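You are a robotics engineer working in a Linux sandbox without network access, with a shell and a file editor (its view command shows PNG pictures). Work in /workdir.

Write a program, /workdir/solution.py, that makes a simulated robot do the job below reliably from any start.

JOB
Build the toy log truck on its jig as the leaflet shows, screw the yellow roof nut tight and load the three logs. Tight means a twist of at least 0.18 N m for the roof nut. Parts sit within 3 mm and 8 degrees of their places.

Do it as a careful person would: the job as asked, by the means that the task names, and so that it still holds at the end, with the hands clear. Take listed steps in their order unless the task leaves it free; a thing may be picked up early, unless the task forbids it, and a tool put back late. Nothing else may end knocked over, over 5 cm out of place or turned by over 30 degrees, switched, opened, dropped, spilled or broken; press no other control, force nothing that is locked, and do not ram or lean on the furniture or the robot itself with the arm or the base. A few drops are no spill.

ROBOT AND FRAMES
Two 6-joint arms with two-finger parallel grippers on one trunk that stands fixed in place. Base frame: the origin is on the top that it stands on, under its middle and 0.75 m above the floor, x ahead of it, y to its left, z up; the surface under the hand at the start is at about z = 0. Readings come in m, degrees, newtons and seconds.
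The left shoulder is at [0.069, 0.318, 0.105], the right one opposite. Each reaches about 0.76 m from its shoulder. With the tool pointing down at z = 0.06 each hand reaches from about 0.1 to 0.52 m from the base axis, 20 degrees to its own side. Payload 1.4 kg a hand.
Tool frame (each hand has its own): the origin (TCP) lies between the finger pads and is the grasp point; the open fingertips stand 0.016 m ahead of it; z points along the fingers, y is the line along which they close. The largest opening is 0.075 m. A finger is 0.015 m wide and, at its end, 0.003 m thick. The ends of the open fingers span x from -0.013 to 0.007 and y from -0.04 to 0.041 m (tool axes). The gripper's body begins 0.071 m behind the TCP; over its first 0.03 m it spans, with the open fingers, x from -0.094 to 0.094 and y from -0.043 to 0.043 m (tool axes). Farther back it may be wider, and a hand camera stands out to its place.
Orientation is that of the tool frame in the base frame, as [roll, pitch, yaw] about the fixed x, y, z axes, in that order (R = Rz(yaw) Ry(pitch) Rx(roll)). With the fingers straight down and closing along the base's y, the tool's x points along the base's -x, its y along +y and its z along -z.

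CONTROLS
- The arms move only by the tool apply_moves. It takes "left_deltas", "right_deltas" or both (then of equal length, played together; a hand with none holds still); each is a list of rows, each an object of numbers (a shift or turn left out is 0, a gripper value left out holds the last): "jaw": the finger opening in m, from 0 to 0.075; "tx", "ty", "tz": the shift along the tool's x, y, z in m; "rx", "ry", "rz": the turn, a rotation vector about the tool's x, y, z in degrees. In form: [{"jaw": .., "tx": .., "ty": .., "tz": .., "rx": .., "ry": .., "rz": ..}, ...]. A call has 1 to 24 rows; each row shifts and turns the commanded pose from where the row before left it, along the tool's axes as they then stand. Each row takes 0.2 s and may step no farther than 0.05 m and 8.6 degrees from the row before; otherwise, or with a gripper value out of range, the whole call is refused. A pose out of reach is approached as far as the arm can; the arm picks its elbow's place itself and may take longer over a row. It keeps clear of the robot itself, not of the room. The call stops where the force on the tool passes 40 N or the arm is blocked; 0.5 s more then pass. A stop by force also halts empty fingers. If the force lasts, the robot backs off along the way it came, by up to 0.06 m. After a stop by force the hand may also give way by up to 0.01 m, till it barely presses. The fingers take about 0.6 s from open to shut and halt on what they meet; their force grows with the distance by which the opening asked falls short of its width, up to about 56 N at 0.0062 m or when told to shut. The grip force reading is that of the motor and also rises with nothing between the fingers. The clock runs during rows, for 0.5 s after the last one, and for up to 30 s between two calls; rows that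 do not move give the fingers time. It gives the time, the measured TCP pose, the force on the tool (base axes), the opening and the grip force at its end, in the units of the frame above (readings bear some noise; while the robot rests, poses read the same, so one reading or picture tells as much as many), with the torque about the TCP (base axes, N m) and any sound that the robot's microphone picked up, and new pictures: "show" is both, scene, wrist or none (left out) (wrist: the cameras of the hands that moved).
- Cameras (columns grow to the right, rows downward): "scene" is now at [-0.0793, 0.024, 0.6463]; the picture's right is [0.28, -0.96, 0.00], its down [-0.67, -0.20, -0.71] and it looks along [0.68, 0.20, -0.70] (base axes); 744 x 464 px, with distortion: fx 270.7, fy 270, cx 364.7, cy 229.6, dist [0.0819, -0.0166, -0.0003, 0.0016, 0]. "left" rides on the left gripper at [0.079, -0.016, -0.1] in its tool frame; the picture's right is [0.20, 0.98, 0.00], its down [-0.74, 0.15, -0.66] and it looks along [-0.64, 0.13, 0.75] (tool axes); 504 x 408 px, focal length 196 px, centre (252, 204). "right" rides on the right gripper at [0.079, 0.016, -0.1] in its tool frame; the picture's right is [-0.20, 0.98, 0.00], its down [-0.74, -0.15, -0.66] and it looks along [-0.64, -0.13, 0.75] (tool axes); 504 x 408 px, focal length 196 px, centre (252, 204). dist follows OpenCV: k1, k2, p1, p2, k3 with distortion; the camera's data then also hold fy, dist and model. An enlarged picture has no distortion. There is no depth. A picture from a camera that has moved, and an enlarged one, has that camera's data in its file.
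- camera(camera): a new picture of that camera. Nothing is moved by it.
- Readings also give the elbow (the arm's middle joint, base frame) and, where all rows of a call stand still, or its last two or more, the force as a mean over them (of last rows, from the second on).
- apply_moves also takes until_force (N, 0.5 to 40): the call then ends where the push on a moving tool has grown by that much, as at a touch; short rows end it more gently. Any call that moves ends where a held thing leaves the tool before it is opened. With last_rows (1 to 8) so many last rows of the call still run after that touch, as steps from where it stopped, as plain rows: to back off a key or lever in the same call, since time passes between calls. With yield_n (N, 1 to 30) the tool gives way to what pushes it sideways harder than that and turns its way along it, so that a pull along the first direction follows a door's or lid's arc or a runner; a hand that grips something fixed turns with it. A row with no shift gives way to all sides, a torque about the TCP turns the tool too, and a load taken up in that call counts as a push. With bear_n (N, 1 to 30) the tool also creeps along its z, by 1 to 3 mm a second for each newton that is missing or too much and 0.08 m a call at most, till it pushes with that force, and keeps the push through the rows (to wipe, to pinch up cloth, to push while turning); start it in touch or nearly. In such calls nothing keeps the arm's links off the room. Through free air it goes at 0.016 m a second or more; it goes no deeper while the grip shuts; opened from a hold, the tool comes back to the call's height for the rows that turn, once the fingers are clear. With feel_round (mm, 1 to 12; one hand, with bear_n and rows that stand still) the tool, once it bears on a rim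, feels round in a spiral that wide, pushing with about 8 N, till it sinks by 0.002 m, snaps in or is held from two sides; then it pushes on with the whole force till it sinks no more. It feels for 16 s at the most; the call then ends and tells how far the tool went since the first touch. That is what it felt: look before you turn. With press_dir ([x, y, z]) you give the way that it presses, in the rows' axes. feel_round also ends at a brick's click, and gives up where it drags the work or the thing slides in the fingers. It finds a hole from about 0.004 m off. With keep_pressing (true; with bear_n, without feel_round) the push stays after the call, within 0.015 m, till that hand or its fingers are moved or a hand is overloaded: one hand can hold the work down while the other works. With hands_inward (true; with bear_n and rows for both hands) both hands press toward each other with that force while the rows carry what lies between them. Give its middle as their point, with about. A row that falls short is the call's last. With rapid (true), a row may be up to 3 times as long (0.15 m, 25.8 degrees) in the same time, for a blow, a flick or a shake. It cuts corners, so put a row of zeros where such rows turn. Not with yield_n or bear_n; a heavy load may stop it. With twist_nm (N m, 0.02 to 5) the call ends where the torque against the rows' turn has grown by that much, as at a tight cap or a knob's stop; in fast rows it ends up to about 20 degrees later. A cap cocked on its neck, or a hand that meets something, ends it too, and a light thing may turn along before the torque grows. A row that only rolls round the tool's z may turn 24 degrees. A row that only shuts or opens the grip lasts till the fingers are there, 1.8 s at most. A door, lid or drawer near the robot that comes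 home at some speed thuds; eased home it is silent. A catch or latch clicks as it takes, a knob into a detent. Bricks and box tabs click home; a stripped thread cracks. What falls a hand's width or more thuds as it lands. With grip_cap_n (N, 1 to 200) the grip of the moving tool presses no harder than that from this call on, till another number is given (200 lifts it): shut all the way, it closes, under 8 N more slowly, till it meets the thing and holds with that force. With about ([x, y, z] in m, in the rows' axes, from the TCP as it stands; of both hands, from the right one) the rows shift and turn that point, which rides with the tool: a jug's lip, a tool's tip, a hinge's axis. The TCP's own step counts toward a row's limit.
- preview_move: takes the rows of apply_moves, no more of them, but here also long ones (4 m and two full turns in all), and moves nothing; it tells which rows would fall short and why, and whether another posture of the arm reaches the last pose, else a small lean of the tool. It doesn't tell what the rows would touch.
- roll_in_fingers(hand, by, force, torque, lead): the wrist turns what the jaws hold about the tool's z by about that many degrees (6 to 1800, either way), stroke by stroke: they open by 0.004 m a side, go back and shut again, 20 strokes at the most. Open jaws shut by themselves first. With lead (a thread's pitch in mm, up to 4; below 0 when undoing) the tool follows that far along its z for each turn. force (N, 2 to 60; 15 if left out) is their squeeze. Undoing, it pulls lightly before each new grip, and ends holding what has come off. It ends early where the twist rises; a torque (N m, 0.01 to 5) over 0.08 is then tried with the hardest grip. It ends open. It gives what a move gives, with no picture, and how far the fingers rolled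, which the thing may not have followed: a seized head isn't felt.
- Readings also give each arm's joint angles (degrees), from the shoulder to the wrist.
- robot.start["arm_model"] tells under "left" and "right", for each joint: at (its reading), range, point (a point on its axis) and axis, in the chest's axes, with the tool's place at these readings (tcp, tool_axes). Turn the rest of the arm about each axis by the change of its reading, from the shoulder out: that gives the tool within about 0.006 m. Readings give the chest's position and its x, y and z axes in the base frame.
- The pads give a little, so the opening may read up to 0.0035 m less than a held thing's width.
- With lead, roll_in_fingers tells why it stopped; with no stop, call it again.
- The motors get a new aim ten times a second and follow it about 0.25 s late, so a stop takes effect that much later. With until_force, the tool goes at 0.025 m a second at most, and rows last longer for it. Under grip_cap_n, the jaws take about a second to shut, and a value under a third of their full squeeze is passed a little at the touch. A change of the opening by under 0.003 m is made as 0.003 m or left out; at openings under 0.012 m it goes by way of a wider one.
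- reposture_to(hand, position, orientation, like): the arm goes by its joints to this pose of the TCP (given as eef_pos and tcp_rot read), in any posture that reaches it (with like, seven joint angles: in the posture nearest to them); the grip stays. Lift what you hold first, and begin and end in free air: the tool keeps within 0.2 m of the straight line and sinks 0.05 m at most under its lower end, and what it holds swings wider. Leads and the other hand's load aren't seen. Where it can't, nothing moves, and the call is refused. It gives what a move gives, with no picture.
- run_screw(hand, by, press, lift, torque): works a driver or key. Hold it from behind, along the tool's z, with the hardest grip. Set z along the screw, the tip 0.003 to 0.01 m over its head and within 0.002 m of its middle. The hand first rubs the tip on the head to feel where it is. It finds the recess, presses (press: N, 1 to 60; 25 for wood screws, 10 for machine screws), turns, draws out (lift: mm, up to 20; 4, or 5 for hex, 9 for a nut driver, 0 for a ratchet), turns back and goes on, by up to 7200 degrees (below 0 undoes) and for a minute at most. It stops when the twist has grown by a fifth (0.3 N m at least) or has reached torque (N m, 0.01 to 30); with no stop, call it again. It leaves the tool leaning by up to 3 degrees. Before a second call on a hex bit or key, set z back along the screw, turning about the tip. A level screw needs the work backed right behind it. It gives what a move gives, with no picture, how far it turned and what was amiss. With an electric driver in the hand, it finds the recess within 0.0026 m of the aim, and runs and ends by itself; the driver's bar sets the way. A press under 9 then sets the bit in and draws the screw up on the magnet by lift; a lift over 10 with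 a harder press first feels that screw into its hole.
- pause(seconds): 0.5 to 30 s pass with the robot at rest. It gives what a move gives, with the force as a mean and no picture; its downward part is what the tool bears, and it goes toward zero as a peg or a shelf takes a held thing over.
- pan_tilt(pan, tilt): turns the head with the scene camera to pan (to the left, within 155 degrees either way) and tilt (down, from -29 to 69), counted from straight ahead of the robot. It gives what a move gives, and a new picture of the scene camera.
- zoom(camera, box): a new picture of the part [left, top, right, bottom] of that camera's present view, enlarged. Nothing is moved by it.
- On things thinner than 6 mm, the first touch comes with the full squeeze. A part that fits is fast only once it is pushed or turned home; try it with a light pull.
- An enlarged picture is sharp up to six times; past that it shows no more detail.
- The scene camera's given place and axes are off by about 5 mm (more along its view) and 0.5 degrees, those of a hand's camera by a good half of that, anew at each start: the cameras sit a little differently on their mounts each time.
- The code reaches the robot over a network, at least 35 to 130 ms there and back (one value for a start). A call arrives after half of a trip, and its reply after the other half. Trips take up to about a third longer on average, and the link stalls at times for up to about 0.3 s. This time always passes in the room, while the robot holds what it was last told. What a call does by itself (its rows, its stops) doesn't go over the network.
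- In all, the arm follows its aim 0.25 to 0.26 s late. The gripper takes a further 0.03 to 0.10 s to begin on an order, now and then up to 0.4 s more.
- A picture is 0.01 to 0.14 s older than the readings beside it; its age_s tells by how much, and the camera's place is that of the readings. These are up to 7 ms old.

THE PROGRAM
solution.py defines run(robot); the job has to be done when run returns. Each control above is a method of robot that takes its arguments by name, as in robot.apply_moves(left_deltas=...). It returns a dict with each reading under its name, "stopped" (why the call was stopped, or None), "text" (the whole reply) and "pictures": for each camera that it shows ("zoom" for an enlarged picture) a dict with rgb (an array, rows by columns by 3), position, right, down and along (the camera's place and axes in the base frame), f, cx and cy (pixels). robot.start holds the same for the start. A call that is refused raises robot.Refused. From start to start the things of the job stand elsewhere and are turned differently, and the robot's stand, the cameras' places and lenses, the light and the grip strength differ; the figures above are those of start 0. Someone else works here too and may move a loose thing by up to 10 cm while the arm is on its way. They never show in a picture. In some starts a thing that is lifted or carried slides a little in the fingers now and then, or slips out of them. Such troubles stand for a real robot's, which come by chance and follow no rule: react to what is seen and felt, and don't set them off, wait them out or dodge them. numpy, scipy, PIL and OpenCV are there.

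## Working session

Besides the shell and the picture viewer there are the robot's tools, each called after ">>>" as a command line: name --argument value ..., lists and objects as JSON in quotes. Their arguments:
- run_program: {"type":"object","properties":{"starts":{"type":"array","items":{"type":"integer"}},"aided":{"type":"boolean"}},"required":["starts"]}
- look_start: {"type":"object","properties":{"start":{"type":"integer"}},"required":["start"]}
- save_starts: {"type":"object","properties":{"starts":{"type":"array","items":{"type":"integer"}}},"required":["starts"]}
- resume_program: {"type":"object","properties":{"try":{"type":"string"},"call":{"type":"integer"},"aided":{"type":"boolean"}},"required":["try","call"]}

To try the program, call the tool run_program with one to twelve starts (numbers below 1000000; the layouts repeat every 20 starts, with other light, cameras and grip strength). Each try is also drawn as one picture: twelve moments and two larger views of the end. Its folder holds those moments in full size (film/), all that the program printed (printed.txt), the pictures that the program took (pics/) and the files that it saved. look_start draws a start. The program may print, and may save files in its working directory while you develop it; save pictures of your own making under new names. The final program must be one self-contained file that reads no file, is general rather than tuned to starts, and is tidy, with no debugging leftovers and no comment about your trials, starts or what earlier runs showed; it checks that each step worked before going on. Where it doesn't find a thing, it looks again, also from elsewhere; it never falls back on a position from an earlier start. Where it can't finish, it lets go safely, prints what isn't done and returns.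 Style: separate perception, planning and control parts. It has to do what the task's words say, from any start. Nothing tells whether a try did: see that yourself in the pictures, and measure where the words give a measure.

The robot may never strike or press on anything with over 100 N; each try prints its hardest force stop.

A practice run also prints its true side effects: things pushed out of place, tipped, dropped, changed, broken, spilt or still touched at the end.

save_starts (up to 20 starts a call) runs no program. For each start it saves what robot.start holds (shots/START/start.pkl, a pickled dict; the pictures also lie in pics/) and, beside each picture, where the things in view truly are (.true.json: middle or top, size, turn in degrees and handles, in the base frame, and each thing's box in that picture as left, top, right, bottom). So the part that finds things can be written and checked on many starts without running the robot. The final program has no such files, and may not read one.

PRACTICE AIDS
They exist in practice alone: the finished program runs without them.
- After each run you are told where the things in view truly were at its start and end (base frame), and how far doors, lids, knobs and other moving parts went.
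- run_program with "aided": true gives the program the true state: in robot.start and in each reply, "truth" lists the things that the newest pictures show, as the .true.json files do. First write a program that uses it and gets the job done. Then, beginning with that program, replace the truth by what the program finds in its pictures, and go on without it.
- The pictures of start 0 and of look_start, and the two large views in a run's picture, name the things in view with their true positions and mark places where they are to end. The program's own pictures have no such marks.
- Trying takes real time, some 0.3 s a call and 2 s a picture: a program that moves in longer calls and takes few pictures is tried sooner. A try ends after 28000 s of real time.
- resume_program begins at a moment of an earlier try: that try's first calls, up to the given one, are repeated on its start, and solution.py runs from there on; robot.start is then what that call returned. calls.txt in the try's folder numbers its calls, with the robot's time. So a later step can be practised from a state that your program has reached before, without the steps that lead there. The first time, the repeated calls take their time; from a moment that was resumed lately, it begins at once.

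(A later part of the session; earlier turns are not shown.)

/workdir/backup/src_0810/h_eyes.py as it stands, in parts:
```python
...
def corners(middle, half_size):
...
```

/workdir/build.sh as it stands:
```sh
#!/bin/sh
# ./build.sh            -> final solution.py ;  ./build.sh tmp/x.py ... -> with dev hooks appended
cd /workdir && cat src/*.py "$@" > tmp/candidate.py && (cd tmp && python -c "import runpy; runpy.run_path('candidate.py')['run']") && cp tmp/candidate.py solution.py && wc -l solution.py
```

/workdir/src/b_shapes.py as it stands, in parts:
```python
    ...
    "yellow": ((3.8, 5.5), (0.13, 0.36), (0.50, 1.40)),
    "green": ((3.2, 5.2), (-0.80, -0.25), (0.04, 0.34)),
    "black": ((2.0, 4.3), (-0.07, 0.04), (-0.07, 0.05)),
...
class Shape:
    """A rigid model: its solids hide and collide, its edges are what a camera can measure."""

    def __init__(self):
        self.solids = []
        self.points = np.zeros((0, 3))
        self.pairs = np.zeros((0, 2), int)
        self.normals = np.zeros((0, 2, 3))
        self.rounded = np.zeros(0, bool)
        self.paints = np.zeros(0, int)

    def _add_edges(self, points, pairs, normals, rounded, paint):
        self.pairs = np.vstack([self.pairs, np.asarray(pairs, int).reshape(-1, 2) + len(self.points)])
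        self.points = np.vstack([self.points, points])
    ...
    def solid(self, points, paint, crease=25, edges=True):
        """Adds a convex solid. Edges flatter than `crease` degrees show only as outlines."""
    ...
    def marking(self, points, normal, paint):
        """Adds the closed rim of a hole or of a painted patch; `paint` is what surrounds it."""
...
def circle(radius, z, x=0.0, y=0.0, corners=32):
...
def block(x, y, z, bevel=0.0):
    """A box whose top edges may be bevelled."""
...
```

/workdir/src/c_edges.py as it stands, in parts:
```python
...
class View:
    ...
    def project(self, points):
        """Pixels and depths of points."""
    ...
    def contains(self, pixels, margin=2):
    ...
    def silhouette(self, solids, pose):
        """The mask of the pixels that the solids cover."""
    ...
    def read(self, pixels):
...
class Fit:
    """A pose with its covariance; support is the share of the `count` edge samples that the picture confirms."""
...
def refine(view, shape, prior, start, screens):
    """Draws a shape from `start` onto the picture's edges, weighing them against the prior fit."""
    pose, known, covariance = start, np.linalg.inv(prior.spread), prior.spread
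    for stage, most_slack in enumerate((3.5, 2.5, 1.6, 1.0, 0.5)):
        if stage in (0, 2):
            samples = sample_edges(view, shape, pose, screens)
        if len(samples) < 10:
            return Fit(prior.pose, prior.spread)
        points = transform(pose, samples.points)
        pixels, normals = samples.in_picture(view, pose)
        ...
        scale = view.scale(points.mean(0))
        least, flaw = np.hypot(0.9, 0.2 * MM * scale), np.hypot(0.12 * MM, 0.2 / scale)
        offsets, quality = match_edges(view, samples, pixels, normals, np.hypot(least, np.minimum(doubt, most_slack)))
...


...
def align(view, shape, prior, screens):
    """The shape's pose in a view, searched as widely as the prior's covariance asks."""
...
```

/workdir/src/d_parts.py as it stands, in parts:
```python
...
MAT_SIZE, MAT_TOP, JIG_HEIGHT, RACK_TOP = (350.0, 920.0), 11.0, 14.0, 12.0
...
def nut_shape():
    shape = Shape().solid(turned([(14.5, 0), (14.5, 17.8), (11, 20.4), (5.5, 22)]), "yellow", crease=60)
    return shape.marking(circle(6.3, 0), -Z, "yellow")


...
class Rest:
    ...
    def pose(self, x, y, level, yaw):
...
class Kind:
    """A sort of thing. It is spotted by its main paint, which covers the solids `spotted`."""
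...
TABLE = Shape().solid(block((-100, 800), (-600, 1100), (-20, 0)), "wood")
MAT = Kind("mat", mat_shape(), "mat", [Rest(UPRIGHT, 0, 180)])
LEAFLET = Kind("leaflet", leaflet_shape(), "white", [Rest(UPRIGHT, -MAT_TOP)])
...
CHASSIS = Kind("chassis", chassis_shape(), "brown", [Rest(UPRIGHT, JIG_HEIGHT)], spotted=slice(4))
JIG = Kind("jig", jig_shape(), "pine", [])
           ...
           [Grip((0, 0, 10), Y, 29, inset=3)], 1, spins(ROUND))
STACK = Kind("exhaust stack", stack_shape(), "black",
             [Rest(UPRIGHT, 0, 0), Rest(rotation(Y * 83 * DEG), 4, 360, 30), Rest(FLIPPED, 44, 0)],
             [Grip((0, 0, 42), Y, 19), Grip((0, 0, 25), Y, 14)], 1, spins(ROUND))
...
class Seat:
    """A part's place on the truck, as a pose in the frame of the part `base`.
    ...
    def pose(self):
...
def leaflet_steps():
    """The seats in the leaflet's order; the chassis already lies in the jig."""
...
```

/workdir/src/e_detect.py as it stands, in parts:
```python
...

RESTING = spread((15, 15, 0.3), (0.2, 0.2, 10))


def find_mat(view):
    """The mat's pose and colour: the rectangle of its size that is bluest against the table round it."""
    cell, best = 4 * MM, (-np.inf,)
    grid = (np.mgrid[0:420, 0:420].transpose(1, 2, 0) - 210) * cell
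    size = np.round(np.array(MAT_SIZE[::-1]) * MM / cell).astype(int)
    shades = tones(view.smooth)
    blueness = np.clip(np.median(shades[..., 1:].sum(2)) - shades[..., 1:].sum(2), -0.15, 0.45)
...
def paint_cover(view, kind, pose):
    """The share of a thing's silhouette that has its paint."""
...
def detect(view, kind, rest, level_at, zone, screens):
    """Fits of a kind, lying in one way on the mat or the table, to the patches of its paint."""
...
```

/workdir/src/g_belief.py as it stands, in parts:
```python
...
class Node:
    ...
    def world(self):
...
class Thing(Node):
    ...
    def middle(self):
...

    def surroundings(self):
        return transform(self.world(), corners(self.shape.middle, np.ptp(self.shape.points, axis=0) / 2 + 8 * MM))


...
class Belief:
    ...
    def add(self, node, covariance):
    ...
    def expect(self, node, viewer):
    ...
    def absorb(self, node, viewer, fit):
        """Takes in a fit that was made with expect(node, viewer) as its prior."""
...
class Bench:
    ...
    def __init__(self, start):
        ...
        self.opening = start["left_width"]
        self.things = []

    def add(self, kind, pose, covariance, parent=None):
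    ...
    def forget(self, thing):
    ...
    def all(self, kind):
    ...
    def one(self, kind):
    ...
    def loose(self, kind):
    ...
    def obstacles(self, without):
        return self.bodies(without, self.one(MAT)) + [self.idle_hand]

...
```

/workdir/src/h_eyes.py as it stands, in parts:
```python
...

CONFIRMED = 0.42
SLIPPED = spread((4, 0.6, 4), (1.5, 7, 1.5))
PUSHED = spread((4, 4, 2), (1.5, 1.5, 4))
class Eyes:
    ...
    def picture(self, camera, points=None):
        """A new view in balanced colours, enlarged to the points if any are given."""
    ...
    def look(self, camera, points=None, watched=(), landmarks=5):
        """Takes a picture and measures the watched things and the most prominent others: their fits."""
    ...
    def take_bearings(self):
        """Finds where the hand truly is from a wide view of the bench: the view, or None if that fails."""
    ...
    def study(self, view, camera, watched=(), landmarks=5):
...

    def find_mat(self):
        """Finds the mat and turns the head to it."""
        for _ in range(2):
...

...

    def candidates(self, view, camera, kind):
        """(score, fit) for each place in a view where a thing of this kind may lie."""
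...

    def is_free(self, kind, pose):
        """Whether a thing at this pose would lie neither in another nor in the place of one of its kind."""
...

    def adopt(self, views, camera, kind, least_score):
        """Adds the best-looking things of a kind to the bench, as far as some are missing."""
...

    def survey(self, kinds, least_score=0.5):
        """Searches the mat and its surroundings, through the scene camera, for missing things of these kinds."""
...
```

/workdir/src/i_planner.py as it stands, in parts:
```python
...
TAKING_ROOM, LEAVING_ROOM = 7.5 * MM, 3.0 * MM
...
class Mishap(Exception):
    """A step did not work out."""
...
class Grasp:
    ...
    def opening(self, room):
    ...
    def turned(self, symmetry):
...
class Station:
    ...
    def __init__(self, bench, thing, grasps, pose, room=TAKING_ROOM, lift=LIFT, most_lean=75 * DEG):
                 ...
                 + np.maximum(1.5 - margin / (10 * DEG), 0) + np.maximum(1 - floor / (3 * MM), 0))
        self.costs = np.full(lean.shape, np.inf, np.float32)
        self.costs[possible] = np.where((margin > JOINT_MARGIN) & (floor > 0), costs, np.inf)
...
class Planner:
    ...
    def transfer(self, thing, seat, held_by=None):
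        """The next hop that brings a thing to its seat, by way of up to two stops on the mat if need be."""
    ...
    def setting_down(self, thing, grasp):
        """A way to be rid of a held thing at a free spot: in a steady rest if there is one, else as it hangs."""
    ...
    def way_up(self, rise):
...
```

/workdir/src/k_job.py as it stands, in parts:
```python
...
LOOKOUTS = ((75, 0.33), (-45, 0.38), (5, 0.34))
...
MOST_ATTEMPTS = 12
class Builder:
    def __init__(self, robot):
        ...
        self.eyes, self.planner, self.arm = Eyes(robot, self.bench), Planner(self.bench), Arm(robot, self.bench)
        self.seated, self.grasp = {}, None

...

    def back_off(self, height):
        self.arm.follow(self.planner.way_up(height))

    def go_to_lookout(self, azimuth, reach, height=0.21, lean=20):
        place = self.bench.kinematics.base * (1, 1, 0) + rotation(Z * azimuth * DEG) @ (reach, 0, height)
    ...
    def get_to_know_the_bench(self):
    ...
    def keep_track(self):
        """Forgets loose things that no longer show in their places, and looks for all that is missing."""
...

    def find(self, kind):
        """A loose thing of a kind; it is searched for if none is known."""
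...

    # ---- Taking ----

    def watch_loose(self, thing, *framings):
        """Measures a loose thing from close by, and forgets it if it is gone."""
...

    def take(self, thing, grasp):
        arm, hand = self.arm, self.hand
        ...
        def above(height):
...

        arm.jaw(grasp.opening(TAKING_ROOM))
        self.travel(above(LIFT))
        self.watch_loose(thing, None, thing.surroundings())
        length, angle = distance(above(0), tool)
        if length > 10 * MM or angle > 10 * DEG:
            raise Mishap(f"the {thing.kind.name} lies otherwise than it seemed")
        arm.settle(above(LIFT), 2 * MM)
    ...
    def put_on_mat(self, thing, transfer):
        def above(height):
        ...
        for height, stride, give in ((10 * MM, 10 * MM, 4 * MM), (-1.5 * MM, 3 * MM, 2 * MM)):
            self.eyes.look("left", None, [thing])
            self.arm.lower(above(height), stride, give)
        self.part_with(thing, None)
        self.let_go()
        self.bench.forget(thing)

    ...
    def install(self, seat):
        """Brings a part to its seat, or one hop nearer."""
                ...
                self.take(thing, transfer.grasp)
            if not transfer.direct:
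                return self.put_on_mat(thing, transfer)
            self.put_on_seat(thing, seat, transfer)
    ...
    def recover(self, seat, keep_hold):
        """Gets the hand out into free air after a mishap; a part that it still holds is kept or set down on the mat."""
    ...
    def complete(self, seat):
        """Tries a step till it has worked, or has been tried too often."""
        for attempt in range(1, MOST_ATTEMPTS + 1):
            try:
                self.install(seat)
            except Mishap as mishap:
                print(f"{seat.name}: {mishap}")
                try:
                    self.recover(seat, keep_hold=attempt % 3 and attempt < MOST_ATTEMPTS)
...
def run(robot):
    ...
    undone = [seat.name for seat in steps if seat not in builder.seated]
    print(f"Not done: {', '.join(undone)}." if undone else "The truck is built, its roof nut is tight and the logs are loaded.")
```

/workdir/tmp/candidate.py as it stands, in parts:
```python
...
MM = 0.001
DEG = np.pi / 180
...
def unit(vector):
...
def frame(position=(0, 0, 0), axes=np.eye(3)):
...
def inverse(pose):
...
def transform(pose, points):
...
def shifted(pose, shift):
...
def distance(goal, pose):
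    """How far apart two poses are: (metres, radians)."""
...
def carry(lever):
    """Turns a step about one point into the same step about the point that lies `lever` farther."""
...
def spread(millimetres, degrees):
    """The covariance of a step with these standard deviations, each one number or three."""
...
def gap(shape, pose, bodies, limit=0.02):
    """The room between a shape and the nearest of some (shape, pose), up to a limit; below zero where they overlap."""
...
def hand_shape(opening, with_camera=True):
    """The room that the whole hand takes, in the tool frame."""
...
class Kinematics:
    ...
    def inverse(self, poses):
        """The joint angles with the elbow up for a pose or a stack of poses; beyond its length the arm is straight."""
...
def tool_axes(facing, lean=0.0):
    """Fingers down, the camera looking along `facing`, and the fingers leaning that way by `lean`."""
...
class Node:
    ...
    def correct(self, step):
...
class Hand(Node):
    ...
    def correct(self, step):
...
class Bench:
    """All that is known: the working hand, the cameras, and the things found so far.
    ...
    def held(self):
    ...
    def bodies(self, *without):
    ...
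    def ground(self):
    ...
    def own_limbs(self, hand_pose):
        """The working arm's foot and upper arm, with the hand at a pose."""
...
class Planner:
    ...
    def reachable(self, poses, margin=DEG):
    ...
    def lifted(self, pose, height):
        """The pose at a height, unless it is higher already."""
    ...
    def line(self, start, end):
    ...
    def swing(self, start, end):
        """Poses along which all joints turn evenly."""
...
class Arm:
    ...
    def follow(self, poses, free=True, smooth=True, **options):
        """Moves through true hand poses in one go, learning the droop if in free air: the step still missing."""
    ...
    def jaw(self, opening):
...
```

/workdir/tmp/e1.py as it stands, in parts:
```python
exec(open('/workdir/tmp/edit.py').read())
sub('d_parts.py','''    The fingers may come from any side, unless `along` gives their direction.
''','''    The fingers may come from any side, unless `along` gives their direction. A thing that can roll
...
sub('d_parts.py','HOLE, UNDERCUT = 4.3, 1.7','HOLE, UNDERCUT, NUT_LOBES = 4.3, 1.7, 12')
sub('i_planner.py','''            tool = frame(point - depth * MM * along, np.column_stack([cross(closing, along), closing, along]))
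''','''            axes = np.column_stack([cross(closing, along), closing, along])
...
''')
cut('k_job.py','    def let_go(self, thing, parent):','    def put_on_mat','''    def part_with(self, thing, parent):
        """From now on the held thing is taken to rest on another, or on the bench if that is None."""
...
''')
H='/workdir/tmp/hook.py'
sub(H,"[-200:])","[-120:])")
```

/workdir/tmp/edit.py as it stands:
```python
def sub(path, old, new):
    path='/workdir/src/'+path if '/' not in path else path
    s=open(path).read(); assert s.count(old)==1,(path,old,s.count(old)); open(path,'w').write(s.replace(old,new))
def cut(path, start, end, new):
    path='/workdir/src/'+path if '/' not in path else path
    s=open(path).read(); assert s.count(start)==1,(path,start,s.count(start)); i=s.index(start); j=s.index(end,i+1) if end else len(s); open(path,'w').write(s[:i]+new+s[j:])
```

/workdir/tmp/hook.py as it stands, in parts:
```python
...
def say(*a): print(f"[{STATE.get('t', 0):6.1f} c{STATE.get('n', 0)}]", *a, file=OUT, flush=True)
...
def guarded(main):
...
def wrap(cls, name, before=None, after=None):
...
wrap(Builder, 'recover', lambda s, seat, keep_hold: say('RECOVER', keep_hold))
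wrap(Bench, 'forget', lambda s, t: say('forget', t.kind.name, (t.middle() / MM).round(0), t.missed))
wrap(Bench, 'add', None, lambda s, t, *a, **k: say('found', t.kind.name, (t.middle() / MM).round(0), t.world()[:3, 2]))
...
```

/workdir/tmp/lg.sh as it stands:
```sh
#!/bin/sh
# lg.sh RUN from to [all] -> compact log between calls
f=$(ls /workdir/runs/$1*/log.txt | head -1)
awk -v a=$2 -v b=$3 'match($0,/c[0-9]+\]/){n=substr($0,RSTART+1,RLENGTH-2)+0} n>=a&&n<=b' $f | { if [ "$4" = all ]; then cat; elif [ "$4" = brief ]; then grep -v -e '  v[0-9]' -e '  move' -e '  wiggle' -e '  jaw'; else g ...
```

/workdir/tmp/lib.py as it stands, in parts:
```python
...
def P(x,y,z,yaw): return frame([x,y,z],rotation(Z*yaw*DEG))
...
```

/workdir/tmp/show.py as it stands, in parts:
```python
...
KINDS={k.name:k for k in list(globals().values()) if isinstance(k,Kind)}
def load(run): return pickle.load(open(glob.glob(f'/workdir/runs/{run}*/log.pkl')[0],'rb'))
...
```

```bash
cd /workdir && python - <<'E'
exec(open('/workdir/tmp/edit.py').read())
sub('b_shapes.py','''    "green": (''','''    "shaded yellow": ((3.0, 5.8), (0.08, 0.36), (0.28, 1.40)),
    "green": (''')
sub('b_shapes.py','''    """A rigid model: its solids hide and collide, its edges are what a camera can measure."""

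    def __init__(self):
        self.solids = []
''','''    """A rigid model: its solids hide and collide, and its edges, true to `roughness`, are what a camera can measure."""

    def __init__(self, roughness=0.2):
        self.roughness, self.solids = roughness * MM, []
''')
sub('c_edges.py','np.hypot(0.9, 0.2 * MM * scale)','np.hypot(0.9, shape.roughness * scale)')
sub('d_parts.py','''    shape = Shape().solid(turned([(14.5, 0), (14.5, 17.8), (11, 20.4), (5.5, 22)]), "yellow", crease=60)
    return shape.marking(circle(6.3, 0), -Z, "yellow")''','''    shape = Shape(0.5).solid(turned([(14.5, 0), (14.5, 17.8), (11, 20.4), (5.5, 22)]), "shaded yellow", crease=60)
    return shape.marking(circle(6.3, 0), -Z, "shaded yellow")''')
sub('d_parts.py','''MAT = Kind(''','''TRUNK = Shape().solid(block((-200, 20), (-60, 60), (0, 600)), "white")
MAT = Kind(''')
sub('g_belief.py','''self.one(MAT)) + [self.idle_hand]''','''self.one(MAT)) + [self.idle_hand, (TRUNK, np.eye(4))]''')
sub('g_belief.py','''    def surroundings(self):
        return transform(self.world(), corners(self.shape.middle, np.ptp(self.shape.points, axis=0) / 2 + 8 * MM))''','''    def surroundings(self, margin=8 * MM):
        return transform(self.world(), corners(self.shape.middle, np.ptp(self.shape.points, axis=0) / 2 + margin))''')
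sub('g_belief.py','''        self.things = []
''','''        self.things, self.shunned = [], []
''')
sub('e_detect.py','''RESTING = spread((15, 15, 0.3), (0.2, 0.2, 10))
''','''RESTING = spread((15, 15, 0.3), (0.2, 0.2, 10))


def leaning(shape, pose):
    """The covariance of a pose for a thing that may be propped up on something."""
    lever = carry(pose[:3, 3] - transform(pose, shape.middle))
    tilt = min(0.4 / shape.radius, 20)
    return lever @ spread((15, 15, 4), (tilt, tilt, 10)) @ lever.T
''')
cut('h_eyes.py','    def candidates(self','    def is_free','''    def candidates(self, view, camera, kind, any_way):
        """(score, fit, prior covariance) for each place in a view where a thing may lie: level, or in `any_way`."""
        bench, screens = self.bench, self.screens(camera)
        rim = Shape().solid(block(*np.outer(np.add(MAT_SIZE, 40), (-0.5, 0.5)), (0, 40)), "mat")
        zone = view.silhouette(rim.solids, bench.one(MAT).pose) | (camera == "left" or kind.paint not in ("wood", "pine"))

        def rated(fit, covariance, rarity):
            whole = view.contains(view.project(transform(fit.pose, kind.shape.points))[0]).mean()
            painted = min(paint_cover(view, kind, fit.pose) / 0.6, 1)
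            return fit.support * whole * painted * fit.count / (fit.count + 3) - rarity, fit, covariance

        found = []
        for rest in kind.rests:
            fits = detect(view, kind, rest, bench.level, zone, screens)
            found += [rated(fit, RESTING, rest.rarity) for fit in fits]
            for fit in sorted(fits, key=lambda fit: -fit.support)[:2 * any_way]:
                prior = Fit(fit.pose, leaning(kind.shape, fit.pose))
                found.append(rated(align(view, kind.shape, prior, screens), prior.spread, rest.rarity + 0.1))
        return found

''')
cut('h_eyes.py','    def adopt(self','    def survey','''    def adopt(self, views, camera, kind, least_score, any_way=False):
        """Adds the best-looking things of a kind to the bench, as far as some are missing."""
        bench, viewer = self.bench, self.bench.cameras[camera]
        found = [(*candidate, view) for view in views for candidate in self.candidates(view, camera, kind, any_way)]
        for score, fit, covariance, view in sorted(found, key=lambda item: -item[0]):
            if score > least_score and len(bench.all(kind)) < kind.count and self.is_free(kind, fit.pose):
                thing = bench.add(kind, fit.pose, covariance)
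                if kind is CHASSIS:
                    bench.add(JIG, np.eye(4), spread(1, 0.5), thing)
                fit = refine(view, kind.shape, self.belief.expect(thing, viewer), fit.pose, self.screens(camera, thing))
                self.belief.absorb(thing, viewer, fit)

    def examine(self, camera, thing):
        """Looks closely at a loose thing: whether it lies as was thought, as far as it shows.

        If it fits poorly, it is replaced by a better fit nearby if there is one.
        """
        bench = self.bench
        view = self.picture(camera, thing.surroundings(15 * MM))
        fit = self.study(view, camera, [thing])[thing]
        if fit.count < 30 or fit.support > CONVINCING:
            return True
        bench.forget(thing)
        known = len(bench.things)
        self.adopt([view], camera, thing.kind, max(fit.support + 0.05, CONFIRMED), any_way=True)
        if len(bench.things) == known and fit.support > CONFIRMED:
            bench.things.append(thing)
        return thing in bench.things

''')
sub('h_eyes.py','CONFIRMED = 0.42\n','CONFIRMED, CONVINCING = 0.42, 0.65\n')
sub('i_planner.py','''        self.costs = np.full(lean.shape''','''        for failed in bench.shunned:
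            apart = np.sum((tools - failed)[:, :3, 3] ** 2, 1) / 0.02 ** 2 + np.sum((tools - failed)[:, :3, :3] ** 2, (1, 2)) / 0.4
            costs += 0.7 * np.exp(-apart)
        self.costs = np.full(lean.shape''')
cut('k_job.py','    def back_off','    def go_to_lookout','''    def back_off(self, height):
        self.arm.follow(self.planner.way_up(np.clip(0.22 - self.hand.pose[2, 3], 0, height)))

''')
cut('k_job.py','    def find(self','    # ---- Taking','''    def nearest_loose(self, kind):
        """The nearest loose thing of a kind that a close look through the scene camera does not belie, or None."""
        for _ in range(kind.count + 2):
            thing = min(self.bench.loose(kind), default=None,
                        key=lambda thing: np.linalg.norm(thing.middle() - self.bench.kinematics.base))
            if thing is None or self.eyes.examine("scene", thing):
                break
        return thing if thing in self.bench.things else None

    def find(self, kind):
        """A loose thing of a kind; it is searched for if none is known."""
        self.keep_track()
        for lookout in LOOKOUTS:
            if thing := self.nearest_loose(kind):
                return thing
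            self.go_to_lookout(*lookout)
            self.eyes.survey([kind])
            if not self.bench.loose(kind) and (view := self.eyes.take_bearings()):
                self.eyes.adopt([view], "left", kind, 0.5)
        if thing := self.nearest_loose(kind):
            return thing
        raise Mishap(f"no loose {kind.name} is to be seen")

''')
cut('k_job.py','    def watch_loose','    def take(','''    def watch_loose(self, thing, points=None):
        """Measures a loose thing from close by, and forgets it if it is gone."""
        self.eyes.look("left", points, [thing])
        if thing.missed:
            self.bench.forget(thing)
            raise Mishap(f"the {thing.kind.name} is no longer where it was")

''')
sub('k_job.py','''        self.watch_loose(thing, None, thing.surroundings())
        length, angle = distance(above(0), tool)
        if length > 10 * MM or angle > 10 * DEG:
''','''        self.eyes.look("left", None, [thing])
        found = self.eyes.examine("left", thing)
        length, angle = distance(above(0), tool)
        if not found or length > 10 * MM or angle > 10 * DEG:
''')
sub('k_job.py','''        arm.jaw(grasp.opening(TAKING_ROOM))
''','''        self.striving = tool
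        arm.jaw(grasp.opening(TAKING_ROOM))
''')
sub('k_job.py','''            if not transfer.direct:
                return self''','''            self.striving = transfer.hand
            if not transfer.direct:
                return self''')
sub('k_job.py','self.seated, self.grasp = {}, None','self.seated, self.grasp, self.striving = {}, None, None')
sub('k_job.py','''        for attempt in range(1, MOST_ATTEMPTS + 1):
            try:
                self.install(seat)
            except Mishap as mishap:
                print(f"{seat.name}: {mishap}")
''','''        self.bench.shunned.clear()
        for attempt in range(1, MOST_ATTEMPTS + 1):
            try:
                self.striving = self.hand.pose
                self.install(seat)
            except Mishap as mishap:
                print(f"{seat.name}: {mishap}")
                self.bench.shunned.append(self.striving)
''')
sub('k_job.py','''        """Tries a step till it has worked, or has been tried too often."""''','''        """Tries a step till it has worked or has been tried too often, shunning the hand poses at which it failed."""''')
sub('/workdir/tmp/hook.py',"wrap(Bench, 'forget'","wrap(Eyes, 'examine', None, lambda s, r, c, t: say('examine', c, r))\nwrap(Bench, 'forget'")
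E
cat > tmp/x_odd.py <<'E'

def main(robot):
    b = Builder(robot); b.get_to_know_the_bench(); steps = leaflet_steps()
    for name in ('roof nut', 'exhaust stack'):
        seat = next(s for s in steps if s.name == name); STATE['tag'] = name; say('=====', name)
        if name == 'exhaust stack':
            st = b.bench.one(STACK)
            if st and st.middle()[2] > .03: continue
            seat = Seat(name, STACK, CHASSIS, (92, 0, 50), (12,))
        for attempt in range(5):
            try:
                t = b.find(seat.kind); tr = b.planner.transfer(t, seat); b.take(t, tr.grasp)
                b.put_on_mat(t, tr if not tr.direct else b.planner.setting_down(t, b.grasp))
                print(name, 'moved', tr.direct)
                if tr.direct: break
            except Mishap as m:
                print(m); b.bench.shunned.append(b.striving if b.striving is not None else np.eye(4)); b.recover(seat, False)
run = guarded(main)
E
./build.sh tmp/hook.py tmp/x_odd.py
```

```text
2469 solution.py
```

>>> run_program --starts '[2,3,7,12]'

```text
start 2: the program ran to its end; ended at 66 s after 42 calls; force stops 0; side effects: none; picture: runs/025_start2/film.png
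truly, at the start (base frame, m): wheel set middle [0.262, 0.529, 0.035], turned -90.0 degrees; wheel set middle [0.262, 0.614, 0.035], turned -90.0 degrees; wheel set middle [0.262, 0.699, 0.035], turned -90.0 degrees; truck deck middle [0.377, 0.631, 0.019], turned -90.0 degrees; truck cab middle [0.472, 0.54, 0.043], turned -90.0 degrees; truck hood middle [0.426, 0.449, 0.025], turned 170.0 degrees; cab roof middle [0.472, 0.655, 0.019], turned 75.0 degrees; exhaust stack middle [0.437, 0.137, 0.033], turned -175.0 degrees; load stake middle [0.247, 0.08, 0.039], turned -90.0 degrees; load stake middle [0.297, 0.08, 0.039], turned -90.0 degrees; load stake middle [0.347, 0.08, 0.039], turned -90.0 degrees; load stake middle [0.397, 0.08, 0.039], turned -90.0 degrees; toy log middle [0.267, -0.032, 0.02], turned -153.0 degrees; toy log middle [0.337, -0.032, 0.02], turned -153.0 degrees; toy log middle [0.407, -0.032, 0.02], turned -151.0 degrees; roof nut middle [0.164, 0.11, 0.016], turned -157.0 degrees
truly, at the end (base frame, m): truck deck middle [0.377, 0.631, 0.019], turned -90.0 degrees; truck cab middle [0.472, 0.54, 0.043], turned -90.0 degrees; truck hood middle [0.426, 0.449, 0.025], turned 170.0 degrees; cab roof middle [0.472, 0.655, 0.019], turned 75.0 degrees; exhaust stack middle [0.437, 0.137, 0.033], turned -175.0 degrees; load stake middle [0.247, 0.08, 0.039], turned -90.0 degrees; load stake middle [0.297, 0.08, 0.039], turned -90.0 degrees; load stake middle [0.347, 0.08, 0.039], turned -90.0 degrees; load stake middle [0.397, 0.08, 0.039], turned -90.0 degrees; toy log middle [0.267, -0.032, 0.02], turned -153.0 degrees; toy log middle [0.337, -0.032, 0.02], turned -153.0 degrees; toy log middle [0.407, -0.032, 0.02], turned -151.0 degrees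; roof nut middle [0.164, 0.11, 0.016], turned -157.0 degrees; truck chassis middle [0.342, 0.332, 0.08], turned -90.0 degrees; log truck jig board middle [0.352, 0.33, 0.019], turned -90.0 degrees; log truck leaflet middle [0.643, 0.523, 0.133], turned -91.0 degrees
c33 no way is found to bring the roof nut from where it is to its place
c35 no way is found to bring the roof nut from where it is to its place
c37 no way is found to bring the roof nut from where it is to its place
c39 no way is found to bring the roof nut from where it is to its place
c41 no way is found to bring the roof nut from where it is to its place
cpu 37s wall 110s calls 42 pics 28

start 3: the program ran to its end; ended at 90 s after 63 calls; force stops 0; side effects: none; picture: runs/025_start3/film.png
truly, at the start (base frame, m): wheel set middle [0.262, 0.529, 0.035], turned -90.0 degrees; wheel set middle [0.262, 0.614, 0.035], turned -90.0 degrees; wheel set middle [0.262, 0.699, 0.035], turned -90.0 degrees; truck deck middle [0.377, 0.631, 0.019], turned -90.0 degrees; truck cab middle [0.422, 0.456, 0.043], turned -102.0 degrees; truck hood middle [0.476, 0.378, 0.025], turned 12.0 degrees; cab roof middle [0.472, 0.732, 0.019], turned -90.0 degrees; exhaust stack middle [0.458, 0.208, 0.033], turned -110.0 degrees; load stake middle [0.247, 0.08, 0.039], turned -90.0 degrees; load stake middle [0.297, 0.08, 0.039], turned -90.0 degrees; load stake middle [0.347, 0.08, 0.039], turned -90.0 degrees; load stake middle [0.397, 0.08, 0.039], turned -90.0 degrees; toy log middle [0.267, -0.032, 0.02], turned -150.0 degrees; toy log middle [0.337, -0.032, 0.02], turned -149.0 degrees; toy log middle [0.407, -0.032, 0.02], turned -147.0 degrees; roof nut middle [0.163, 0.07, 0.016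], turned -40.0 degrees
truly, at the end (base frame, m): wheel set middle [0.262, 0.529, 0.035], turned -90.0 degrees; truck deck middle [0.377, 0.631, 0.019], turned -90.0 degrees; truck cab middle [0.422, 0.456, 0.043], turned -102.0 degrees; truck hood middle [0.476, 0.378, 0.025], turned 12.0 degrees; cab roof middle [0.472, 0.732, 0.019], turned -90.0 degrees; exhaust stack middle [0.458, 0.208, 0.033], turned -110.0 degrees; load stake middle [0.247, 0.08, 0.039], turned -90.0 degrees; load stake middle [0.297, 0.08, 0.039], turned -90.0 degrees; load stake middle [0.347, 0.08, 0.039], turned -90.0 degrees; load stake middle [0.397, 0.08, 0.039], turned -90.0 degrees; toy log middle [0.267, -0.032, 0.02], turned -152.0 degrees; toy log middle [0.337, -0.032, 0.02], turned -150.0 degrees; toy log middle [0.407, -0.032, 0.02], turned -138.0 degrees; roof nut middle [0.225, 0.18, 0.022], turned 121.0 degrees; truck chassis middle [0.342, 0.332, 0.08], turned -90.0 degrees; log truck jig board middle [0.352, 0.33, 0.019], turned -90.0 degrees
roof nut moved True
cpu 34s wall 139s calls 63 pics 31

start 7: the program ran to its end; ended at 127 s after 105 calls; force stops 0; side effects: none; picture: runs/025_start7/film.png
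truly, at the start (base frame, m): wheel set middle [0.262, 0.529, 0.035], turned -90.0 degrees; wheel set middle [0.262, 0.614, 0.035], turned -90.0 degrees; wheel set middle [0.262, 0.699, 0.035], turned -90.0 degrees; truck deck middle [0.377, 0.631, 0.019], turned -90.0 degrees; truck cab middle [0.449, 0.315, 0.043], turned -159.0 degrees; truck hood middle [0.456, 0.652, 0.025], turned -22.0 degrees; cab roof middle [0.492, 0.75, 0.019], turned 10.0 degrees; exhaust stack middle [0.444, -0.023, 0.033], turned -21.0 degrees; load stake middle [0.247, 0.08, 0.039], turned -90.0 degrees; load stake middle [0.297, 0.08, 0.039], turned -90.0 degrees; load stake middle [0.347, 0.08, 0.039], turned -90.0 degrees; load stake middle [0.397, 0.08, 0.039], turned -90.0 degrees; toy log middle [0.267, -0.032, 0.02], turned -153.0 degrees; toy log middle [0.337, -0.032, 0.02], turned -153.0 degrees; toy log middle [0.407, -0.032, 0.02], turned -151.0 degrees; roof nut middle [0.156, 0.166, 0.014], turned -99.0 degrees
truly, at the end (base frame, m): wheel set middle [0.262, 0.529, 0.035], turned -90.0 degrees; wheel set middle [0.262, 0.614, 0.035], turned -90.0 degrees; wheel set middle [0.262, 0.699, 0.035], turned -90.0 degrees; truck deck middle [0.377, 0.631, 0.019], turned -90.0 degrees; truck cab middle [0.449, 0.315, 0.043], turned -159.0 degrees; truck hood middle [0.456, 0.652, 0.025], turned -22.0 degrees; cab roof middle [0.492, 0.75, 0.019], turned 10.0 degrees; exhaust stack middle [0.444, -0.023, 0.033], turned -21.0 degrees; load stake middle [0.247, 0.08, 0.039], turned -90.0 degrees; load stake middle [0.297, 0.08, 0.039], turned -90.0 degrees; load stake middle [0.347, 0.08, 0.039], turned -90.0 degrees; load stake middle [0.397, 0.08, 0.039], turned -90.0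 degrees; toy log middle [0.267, -0.032, 0.02], turned -159.0 degrees; toy log middle [0.337, -0.032, 0.02], turned -157.0 degrees; toy log middle [0.407, -0.032, 0.02], turned -150.0 degrees; roof nut middle [0.45, 0.18, 0.022], turned 94.0 degrees
c33 the hand has no free way
roof nut moved False
roof nut moved True
cpu 43s wall 179s calls 105 pics 47

start 12: the program ran to its end; ended at 154 s after 128 calls; force stops 0; side effects: none; picture: runs/025_start12/film.png
truly, at the start (base frame, m): wheel set middle [0.262, 0.529, 0.035], turned -90.0 degrees; wheel set middle [0.262, 0.614, 0.035], turned -90.0 degrees; wheel set middle [0.262, 0.699, 0.035], turned -90.0 degrees; truck deck middle [0.377, 0.631, 0.019], turned -90.0 degrees; truck cab middle [0.425, 0.346, 0.043], turned -44.0 degrees; truck hood middle [0.45, 0.432, 0.025], turned 171.0 degrees; cab roof middle [0.462, 0.623, 0.019], turned 169.0 degrees; exhaust stack middle [0.549, 0.243, 0.008], turned 90.0 degrees; load stake middle [0.247, 0.08, 0.039], turned -90.0 degrees; load stake middle [0.297, 0.08, 0.039], turned -90.0 degrees; load stake middle [0.347, 0.08, 0.039], turned -90.0 degrees; load stake middle [0.397, 0.08, 0.039], turned -90.0 degrees; toy log middle [0.267, -0.032, 0.02], turned -148.0 degrees; toy log middle [0.337, -0.032, 0.02], turned -147.0 degrees; toy log middle [0.407, -0.032, 0.02], turned -144.0 degrees; roof nut middle [0.244, 0.36, 0.022], turned -108.0 degrees
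truly, at the end (base frame, m): wheel set middle [0.262, 0.529, 0.035], turned -90.0 degrees; truck deck middle [0.377, 0.631, 0.019], turned -90.0 degrees; truck cab middle [0.425, 0.346, 0.043], turned -44.0 degrees; truck hood middle [0.45, 0.432, 0.025], turned 171.0 degrees; cab roof middle [0.462, 0.623, 0.019], turned 170.0 degrees; exhaust stack middle [0.267, 0.163, 0.019], turned -67.0 degrees; load stake middle [0.247, 0.08, 0.039], turned -90.0 degrees; load stake middle [0.297, 0.08, 0.039], turned -90.0 degrees; load stake middle [0.347, 0.08, 0.039], turned -90.0 degrees; load stake middle [0.397, 0.08, 0.039], turned -90.0 degrees; toy log middle [0.267, -0.032, 0.02], turned -159.0 degrees; toy log middle [0.337, -0.032, 0.02], turned -156.0 degrees; toy log middle [0.407, -0.032, 0.02], turned -144.0 degrees; truck chassis middle [0.342, 0.332, 0.08], turned -90.0 degrees; log truck jig board middle [0.352, 0.33, 0.019], turned -90.0 degrees
roof nut moved True
exhaust stack moved False
exhaust stack moved True
cpu 46s wall 203s calls 128 pics 58
```

```bash
cd /workdir && for s in 2 3 7 12; do echo == $s; grep -h -e 'found roof nut' -e 'found exh' -e examine -e plan -e taken -e MISH -e forget runs/025_start$s/log.txt | sed -E 's/^\[ *[0-9.]+ //; s/ +/ /g' | head -14 | cut -c1-120; done; W=130 tmp/lg.sh 025_start2 32 34 all;  W=130 tmp/lg.sh 025_start7 32 35 all
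```

```text
== 2
c11] found roof nut [163. 106. 14.] [-0.9 -0.44 0. ]
c11] found exhaust stack [438. 131. 33.] [-0. 0. 1.]
c32] forget roof nut [163. 106. 14.] 0
c32] found roof nut [167. 107. 9.] [-0.36 -0.05 0.93]
c32] examine scene False
c33] examine scene True
c33] MISHAP in transfer no way is found to bring the roof nut from where it is to its place
c35] examine scene True
c35] MISHAP in transfer no way is found to bring the roof nut from where it is to its place
c37] examine scene True
c37] MISHAP in transfer no way is found to bring the roof nut from where it is to its place
c39] examine scene True
c39] MISHAP in transfer no way is found to bring the roof nut from where it is to its place
c41] examine scene True
== 3
c11] found roof nut [166. 71. 11.] [-0. 0. 1.]
c11] found exhaust stack [461. 208. 33.] [-0. 0. 1.]
c32] forget roof nut [166. 71. 11.] 0
c32] found roof nut [167. 72. 11.] [-0.36 -0.05 0.93]
c32] examine scene False
c33] examine scene True
c33] plan (167,71,23) face 173 lean 13 -> (340,291,146) face -0 lean 10 direct w 29 cost 0.8
c38] examine left True
c48] taken [-1.0, 0.1, -1.3, 0.0, -0.2, -0.0]
c63] forget roof nut [228. 181. 22.] 0
== 7
c11] found roof nut [158. 159. 15.] [-0.99 0.16 0. ]
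c11] found exhaust stack [445. -32. 33.] [-0. -0. 1.]
c32] examine scene True
c32] plan (155,159,23) face 162 lean 41 -> (448,172,34) face -0 lean 20 STOP w 29 cost 0.3
c33] MISHAP in travel the hand has no free way
c36] examine scene True
c36] plan (150,161,21) face -10 lean 40 -> (449,177,38) face -134 lean 24 STOP w 29 cost 0.8
c40] examine left True
c51] taken [-0.7, -0.1, -0.9, -0.0, -0.2, -0.0]
c65] forget roof nut [453. 177. 29.] 0
c75] found roof nut [447. 169. 22.] [0. 0. 1.]
c76] examine scene True
c76] plan (442,171,31) face -19 lean 10 -> (341,284,146) face -10 lean 10 direct w 29 cost 0.8
c80] examine left True
== 12
c11] found roof nut [248. 358. 22.] [-0. 0. 1.]
c11] found exhaust stack [555. 240. 7.] [0.99 0.12 0.12]
c32] examine scene True
c32] plan (244,357,31) face 24 lean 10 -> (342,288,146) face -0 lean 10 direct w 29 cost 0.8
c36] examine left True
c45] taken [-0.9, 0.1, -0.1, 0.0, -0.2, -0.0]
c55] forget roof nut [452. 217. 33.] 0
c59] found roof nut [452. 216. 22.] [ 0. -0. 1.]
c60] forget exhaust stack [555. 241. 7.] 0
c60] examine scene True
c60] plan (571,243,20) face 7 lean 17 -> (222,164,31) face -120 lean 17 STOP w 19 cost 0.8
c63] forget exhaust stack [555. 241. 7.] 0
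c63] examine left True
c76] taken [-1.3, -0.6, 1.5, -0.2, 0.2, -1.1]
c32] v22 scene f2058 roof 0.58/83 d0.4,1.7; stake 0.75/40 d0.2,0.7; stake 0.79/111 d0.1,0.0; mat 0.79/182 d0.1,0.0
c32] forget roof nut [163. 106. 14.] 0
c32] found roof nut [167. 107. 9.] [-0.36 -0.05 0.93]
c32] examine scene False
c33] v23 scene f2078 roof 0.82/77 d0.7,1.1; stake 0.73/41 d0.1,0.0; stake 0.79/112 d0,0.0; mat 0.76/186 d0,0.0
c33] examine scene True
c33] MISHAP in transfer no way is found to bring the roof nut from where it is to its place
c33] RECOVER False
c33] jaw 0.075 0.0745
c34] move 4 (313,298,220) face 0 lean 15 miss [1.5,0.4,0.5,0,-0.3,-0.1] F [0,0.2,-1.8] 
c32] v22 scene f1636 roof 0.87/63 d0.2,0.5; stake 0.79/47 d0.5,0.2; stake 0.75/36 d0.2,0.2; stake 0.87/128 d0.1,0.0; mat 0.88/196 
c32] examine scene True
c32] plan (155,159,23) face 162 lean 41 -> (448,172,34) face -0 lean 20 STOP w 29 cost 0.3
c33] jaw 0.044 0.0441
c33] MISHAP in travel the hand has no free way
c33] RECOVER False
c34] jaw 0.051 0.0511
c35] move 4 (307,298,220) face -0 lean 16 miss [1.7,1.6,-0.2,-0.1,0,0.1] F [-0.7,0.1,-1.1] 
```

```bash
cd /workdir && python - <<'E'
exec(open('/workdir/tmp/edit.py').read())
cut('e_detect.py','def leaning(','def find_mat','''def propped_up(view, shape, pose, bodies, screens):
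    """Fits a thing that may lean on some of the bodies, beginning near a pose: the fit and its prior covariance."""
    tilt = min(0.4 / shape.radius, 20)
    for depth in (4, 2):
        lever = carry(pose[:3, 3] - transform(pose, shape.middle))
        prior = Fit(pose, lever @ spread((15, 15, depth), (tilt, tilt, 10)) @ lever.T)
        fit = align(view, shape, prior, screens)
        pose = let_down(view, shape, fit.pose, bodies, 15 * MM)
    return refine(view, shape, Fit(pose, prior.spread), pose, screens), prior.spread


def let_down(view, shape, pose, bodies, lead):
    """Where a thing first meets one of the bodies as it comes along the line of sight from `lead` before a pose."""
    ray = unit(transform(pose, shape.middle) - view.pose[:3, 3])
    pose = shifted(pose, -lead * ray)
    for _ in range(25):
        room = gap(shape, pose, bodies)
        if room < 0.2 * MM:
            break
        pose = shifted(pose, room * ray)
    return pose


''')
sub('h_eyes.py','''                prior = Fit(fit.pose, leaning(kind.shape, fit.pose))
                found.append(rated(align(view, kind.shape, prior, screens), prior.spread, rest.rarity + 0.1))''','''                found.append(rated(*propped_up(view, kind.shape, fit.pose, supports, screens), rest.rarity + 0.1))''')
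sub('h_eyes.py','''        found = []
        for rest in kind.rests:''','''        found, supports = [], bench.bodies() + bench.ground()[:1]
        for rest in kind.rests:''')
E
./build.sh tmp/hook.py tmp/x_odd.py
```

```text
2484 solution.py
```

>>> run_program --starts '[2,16]'

```text
start 2: the program ran to its end; ended at 74 s after 50 calls; force stops 0; side effects: truck nut is still touched; picture: runs/026_start2/film.png
truly, at the start (base frame, m): wheel set middle [0.262, 0.529, 0.035], turned -90.0 degrees; wheel set middle [0.262, 0.614, 0.035], turned -90.0 degrees; wheel set middle [0.262, 0.699, 0.035], turned -90.0 degrees; truck deck middle [0.377, 0.631, 0.019], turned -90.0 degrees; truck cab middle [0.472, 0.54, 0.043], turned -90.0 degrees; truck hood middle [0.426, 0.449, 0.025], turned 170.0 degrees; cab roof middle [0.472, 0.655, 0.019], turned 75.0 degrees; exhaust stack middle [0.437, 0.137, 0.033], turned -175.0 degrees; load stake middle [0.247, 0.08, 0.039], turned -90.0 degrees; load stake middle [0.297, 0.08, 0.039], turned -90.0 degrees; load stake middle [0.347, 0.08, 0.039], turned -90.0 degrees; load stake middle [0.397, 0.08, 0.039], turned -90.0 degrees; toy log middle [0.267, -0.032, 0.02], turned -153.0 degrees; toy log middle [0.337, -0.032, 0.02], turned -153.0 degrees; toy log middle [0.407, -0.032, 0.02], turned -151.0 degrees; roof nut middle [0.164, 0.11, 0.016], turned -157.0 degrees
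truly, at the end (base frame, m): truck deck middle [0.377, 0.631, 0.019], turned -90.0 degrees; truck cab middle [0.472, 0.54, 0.043], turned -90.0 degrees; truck hood middle [0.426, 0.449, 0.025], turned 170.0 degrees; cab roof middle [0.472, 0.655, 0.019], turned 75.0 degrees; exhaust stack middle [0.437, 0.137, 0.033], turned -175.0 degrees; load stake middle [0.247, 0.08, 0.039], turned -90.0 degrees; load stake middle [0.297, 0.08, 0.039], turned -90.0 degrees; load stake middle [0.347, 0.08, 0.039], turned -90.0 degrees; load stake middle [0.397, 0.08, 0.039], turned -90.0 degrees; toy log middle [0.267, -0.032, 0.02], turned -2.0 degrees; toy log middle [0.337, -0.032, 0.02], turned -178.0 degrees; toy log middle [0.407, -0.032, 0.02], turned -1.0 degrees; roof nut middle [0.164, 0.109, 0.055], turned -155.0 degrees; truck chassis middle [0.342, 0.332, 0.08], turned -90.0 degrees; log truck jig board middle [0.352, 0.33, 0.019], turned -90.0 degrees
c50 the hand has no free way
c50 ution.py", line 1811, in route
    raise Mishap("the hand has no free way")
<run_path>.Mishap: the hand has no free way

cpu 34s wall 87s calls 50 pics 29

start 16: the program ran to its end; ended at 94 s after 65 calls; force stops 0; side effects: none; picture: runs/026_start16/film.png
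truly, at the start (base frame, m): wheel set middle [0.262, 0.529, 0.035], turned -90.0 degrees; wheel set middle [0.262, 0.614, 0.035], turned -90.0 degrees; wheel set middle [0.262, 0.699, 0.035], turned -90.0 degrees; truck deck middle [0.377, 0.631, 0.019], turned -90.0 degrees; truck cab middle [0.457, 0.464, 0.043], turned 79.0 degrees; truck hood middle [0.468, 0.569, 0.025], turned -128.0 degrees; cab roof middle [0.455, 0.728, 0.019], turned 176.0 degrees; exhaust stack middle [0.436, 0.223, 0.033], turned -162.0 degrees; load stake middle [0.247, 0.08, 0.039], turned -90.0 degrees; load stake middle [0.297, 0.08, 0.039], turned -90.0 degrees; load stake middle [0.347, 0.08, 0.039], turned -90.0 degrees; load stake middle [0.397, 0.08, 0.039], turned -90.0 degrees; toy log middle [0.267, -0.032, 0.02], turned -150.0 degrees; toy log middle [0.337, -0.032, 0.02], turned -150.0 degrees; toy log middle [0.407, -0.032, 0.02], turned -148.0 degrees; roof nut middle [0.164, -0.042, 0.017], turned -78.0 degrees
truly, at the end (base frame, m): wheel set middle [0.262, 0.529, 0.035], turned -90.0 degrees; wheel set middle [0.262, 0.614, 0.035], turned -90.0 degrees; wheel set middle [0.262, 0.699, 0.035], turned -90.0 degrees; truck deck middle [0.377, 0.631, 0.019], turned -90.0 degrees; truck cab middle [0.457, 0.464, 0.043], turned 79.0 degrees; truck hood middle [0.468, 0.569, 0.025], turned -128.0 degrees; cab roof middle [0.455, 0.728, 0.019], turned 176.0 degrees; exhaust stack middle [0.436, 0.223, 0.033], turned -162.0 degrees; load stake middle [0.247, 0.08, 0.039], turned -90.0 degrees; load stake middle [0.297, 0.08, 0.039], turned -90.0 degrees; load stake middle [0.347, 0.08, 0.039], turned -90.0 degrees; load stake middle [0.397, 0.08, 0.039], turned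 -90.0 degrees; toy log middle [0.267, -0.032, 0.02], turned -155.0 degrees; toy log middle [0.337, -0.032, 0.02], turned -153.0 degrees; toy log middle [0.407, -0.032, 0.02], turned -148.0 degrees; roof nut middle [0.465, 0.32, 0.022], turned 70.0 degrees
roof nut moved True
cpu 37s wall 110s calls 65 pics 31
```

```bash
cd /workdir && for s in 2 16; do echo == $s; grep -h -e 'found roof nut' -e examine -e plan -e taken -e MISH -e forget runs/026_start$s/log.txt | sed -E 's/^\[ *[0-9.]+ //; s/ +/ /g' | head -14 | cut -c1-120; done
```

```text
== 2
c11] found roof nut [163. 105. 15.] [-0.68 -0.73 0. ]
c32] forget roof nut [163. 106. 15.] 0
c32] found roof nut [165. 106. 17.] [-0.49 0.02 0.87]
c32] examine scene False
c33] examine scene True
c33] plan (166,107,23) face -169 lean 20 -> (340,285,141) face -0 lean 10 direct w 29 cost 0.1
c38] examine left True
c50] taken [-0.4, 0.1, 0.5, -0.1, -0.1, 0.0]
c50] MISHAP in travel the hand has no free way
c50] MISHAP in travel the hand has no free way
 b.put_on_mat(t, tr if not tr.direct else b.planner.setting_down(t, b.grasp))
 self.arm.follow(self.planner.route(pose))
 self.put_on_mat(thing, self.planner.setting_down(thing, self.grasp))
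 self.arm.follow(self.planner.route(pose))
== 16
c11] found roof nut [172. -39. 11.] [-0. 0. 1.]
c32] forget roof nut [171. -41. 11.] 0
c32] found roof nut [171. -39. 17.] [-0.46 -0.01 0.89]
c32] examine scene False
c33] examine scene True
c33] plan (171,-38,26) face -155 lean 19 -> (344,293,144) face 0 lean 10 direct w 29 cost 0.3
c37] examine left True
c49] taken [-0.7, 0.1, 0.4, -0.0, -0.3, 0.0]
c65] forget roof nut [472. 324. 21.] 0
```

```bash
cd /workdir && cat >> tmp/show.py <<'E'
E
cat > tmp/snapb.py <<'E'
exec(open('/workdir/tmp/show.py').read().split("if __name__")[0])
def bench_of(run,i):
    e=load(run)['log'][i]; s=e['after']; b=Bench(pickle.load(open('/workdir/shots/0/start.pkl','rb')))
    b.hand.joints=s['joints']; b.hand.stand.pose=s['stand']; b.hand.correct(np.r_[np.zeros(6),s['errors']]); b.opening=s['opening']; b.hand.pose=s['hand']
    for n,p,h in s['things']:
        t=b.add(KINDS[n],inverse(b.hand.pose)@p if h else p,spread(1,1),b.hand if h else None)
    return b
E
cat > tmp/t_x.py <<'E'
exec(open('/workdir/tmp/snapb.py').read())
b=bench_of('026_start2',-1); P=Planner(b); start=b.hand.pose; print(b.hand.joints/DEG)
goal=frame((.3,.2,.08),tool_axes(0,0))
def rooms(p):
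    h=hand_shape(round(b.opening,3)); return [round(gap(h,p,x,.03)/MM) for x in ([(TRUNK,np.eye(4))],b.own_limbs(p),b.bodies(b.held()))]
print(rooms(start))
for h in (.1,.13,.16,.2):
    f,l=P.lifted(start,h),P.lifted(goal,h); print(h,P.reachable([f,l]),[rooms(p) for p in P.line(start,f)[::3]],[rooms(p) for p in P.swing(f,l)[::3]])
E
python tmp/t_x.py
```

```text
[ 87.7398 -16.9434 138.8941  52.8449 110.5581 -85.822 ]
[24, 30, 30]
0.1 [ True  True] [[24, 30, 30], [24, 30, 30]] [[23, 30, 30], [27, 30, 30], [30, 30, 30], [30, 30, 30], [30, 30, 30], [30, 30, 30], [30, 30, 30], [30, 30, 30], [30, 30, 30], [30, 30, 30], [30, 30, 30], [30, 30, 30], [30, 30, 30], [30, 30, 30], [30, 30, 30], [30, 30, 30], [30, 30, 30], [30, 30, 30], [30, 30, 30], [30, 30, 30], [30, 30, 30], [30, 30, 30], [30, 30, 30], [30, 30, 30]]
0.13 [ True  True] [[24, 30, 30], [24, 30, 30]] [[23, 30, 30], [27, 30, 30], [30, 30, 30], [30, 30, 30], [30, 30, 30], [30, 30, 30], [30, 30, 30], [30, 30, 30], [30, 30, 30], [30, 30, 30], [30, 30, 30], [30, 30, 30], [30, 30, 30], [30, 30, 30], [30, 30, 30], [30, 30, 30], [30, 30, 30], [30, 30, 30], [30, 30, 30], [30, 30, 30], [30, 30, 30], [30, 30, 30], [30, 30, 30], [30, 30, 30]]
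0.16 [ True  True] [[24, 30, 30], [24, 30, 30], [24, 30, 30]] [[23, 30, 30], [27, 30, 30], [30, 30, 30], [30, 30, 30], [30, 30, 30], [30, 30, 30], [30, 30, 30], [30, 30, 30], [30, 30, 30], [30, 30, 30], [30, 30, 30], [30, 30, 30], [30, 30, 30], [30, 30, 30], [30, 30, 30], [30, 30, 30], [30, 30, 30], [30, 30, 30], [30, 30, 30], [30, 30, 30], [30, 30, 30], [30, 30, 30], [30, 30, 30], [30, 30, 30]]
0.2 [ True  True] [[24, 30, 30], [25, 30, 30], [25, 30, 30], [24, 30, 30]] [[26, 30, 30], [29, 30, 30], [30, 30, 30], [30, 30, 30], [30, 30, 30], [30, 30, 30], [30, 30, 30], [30, 30, 30], [30, 30, 30], [30, 30, 30], [30, 30, 30], [30, 30, 30], [30, 30, 30], [30, 30, 30], [30, 30, 30], [30, 30, 30], [30, 30, 30], [30, 30, 30], [30, 30, 30], [30, 30, 30], [30, 30, 30]]
```

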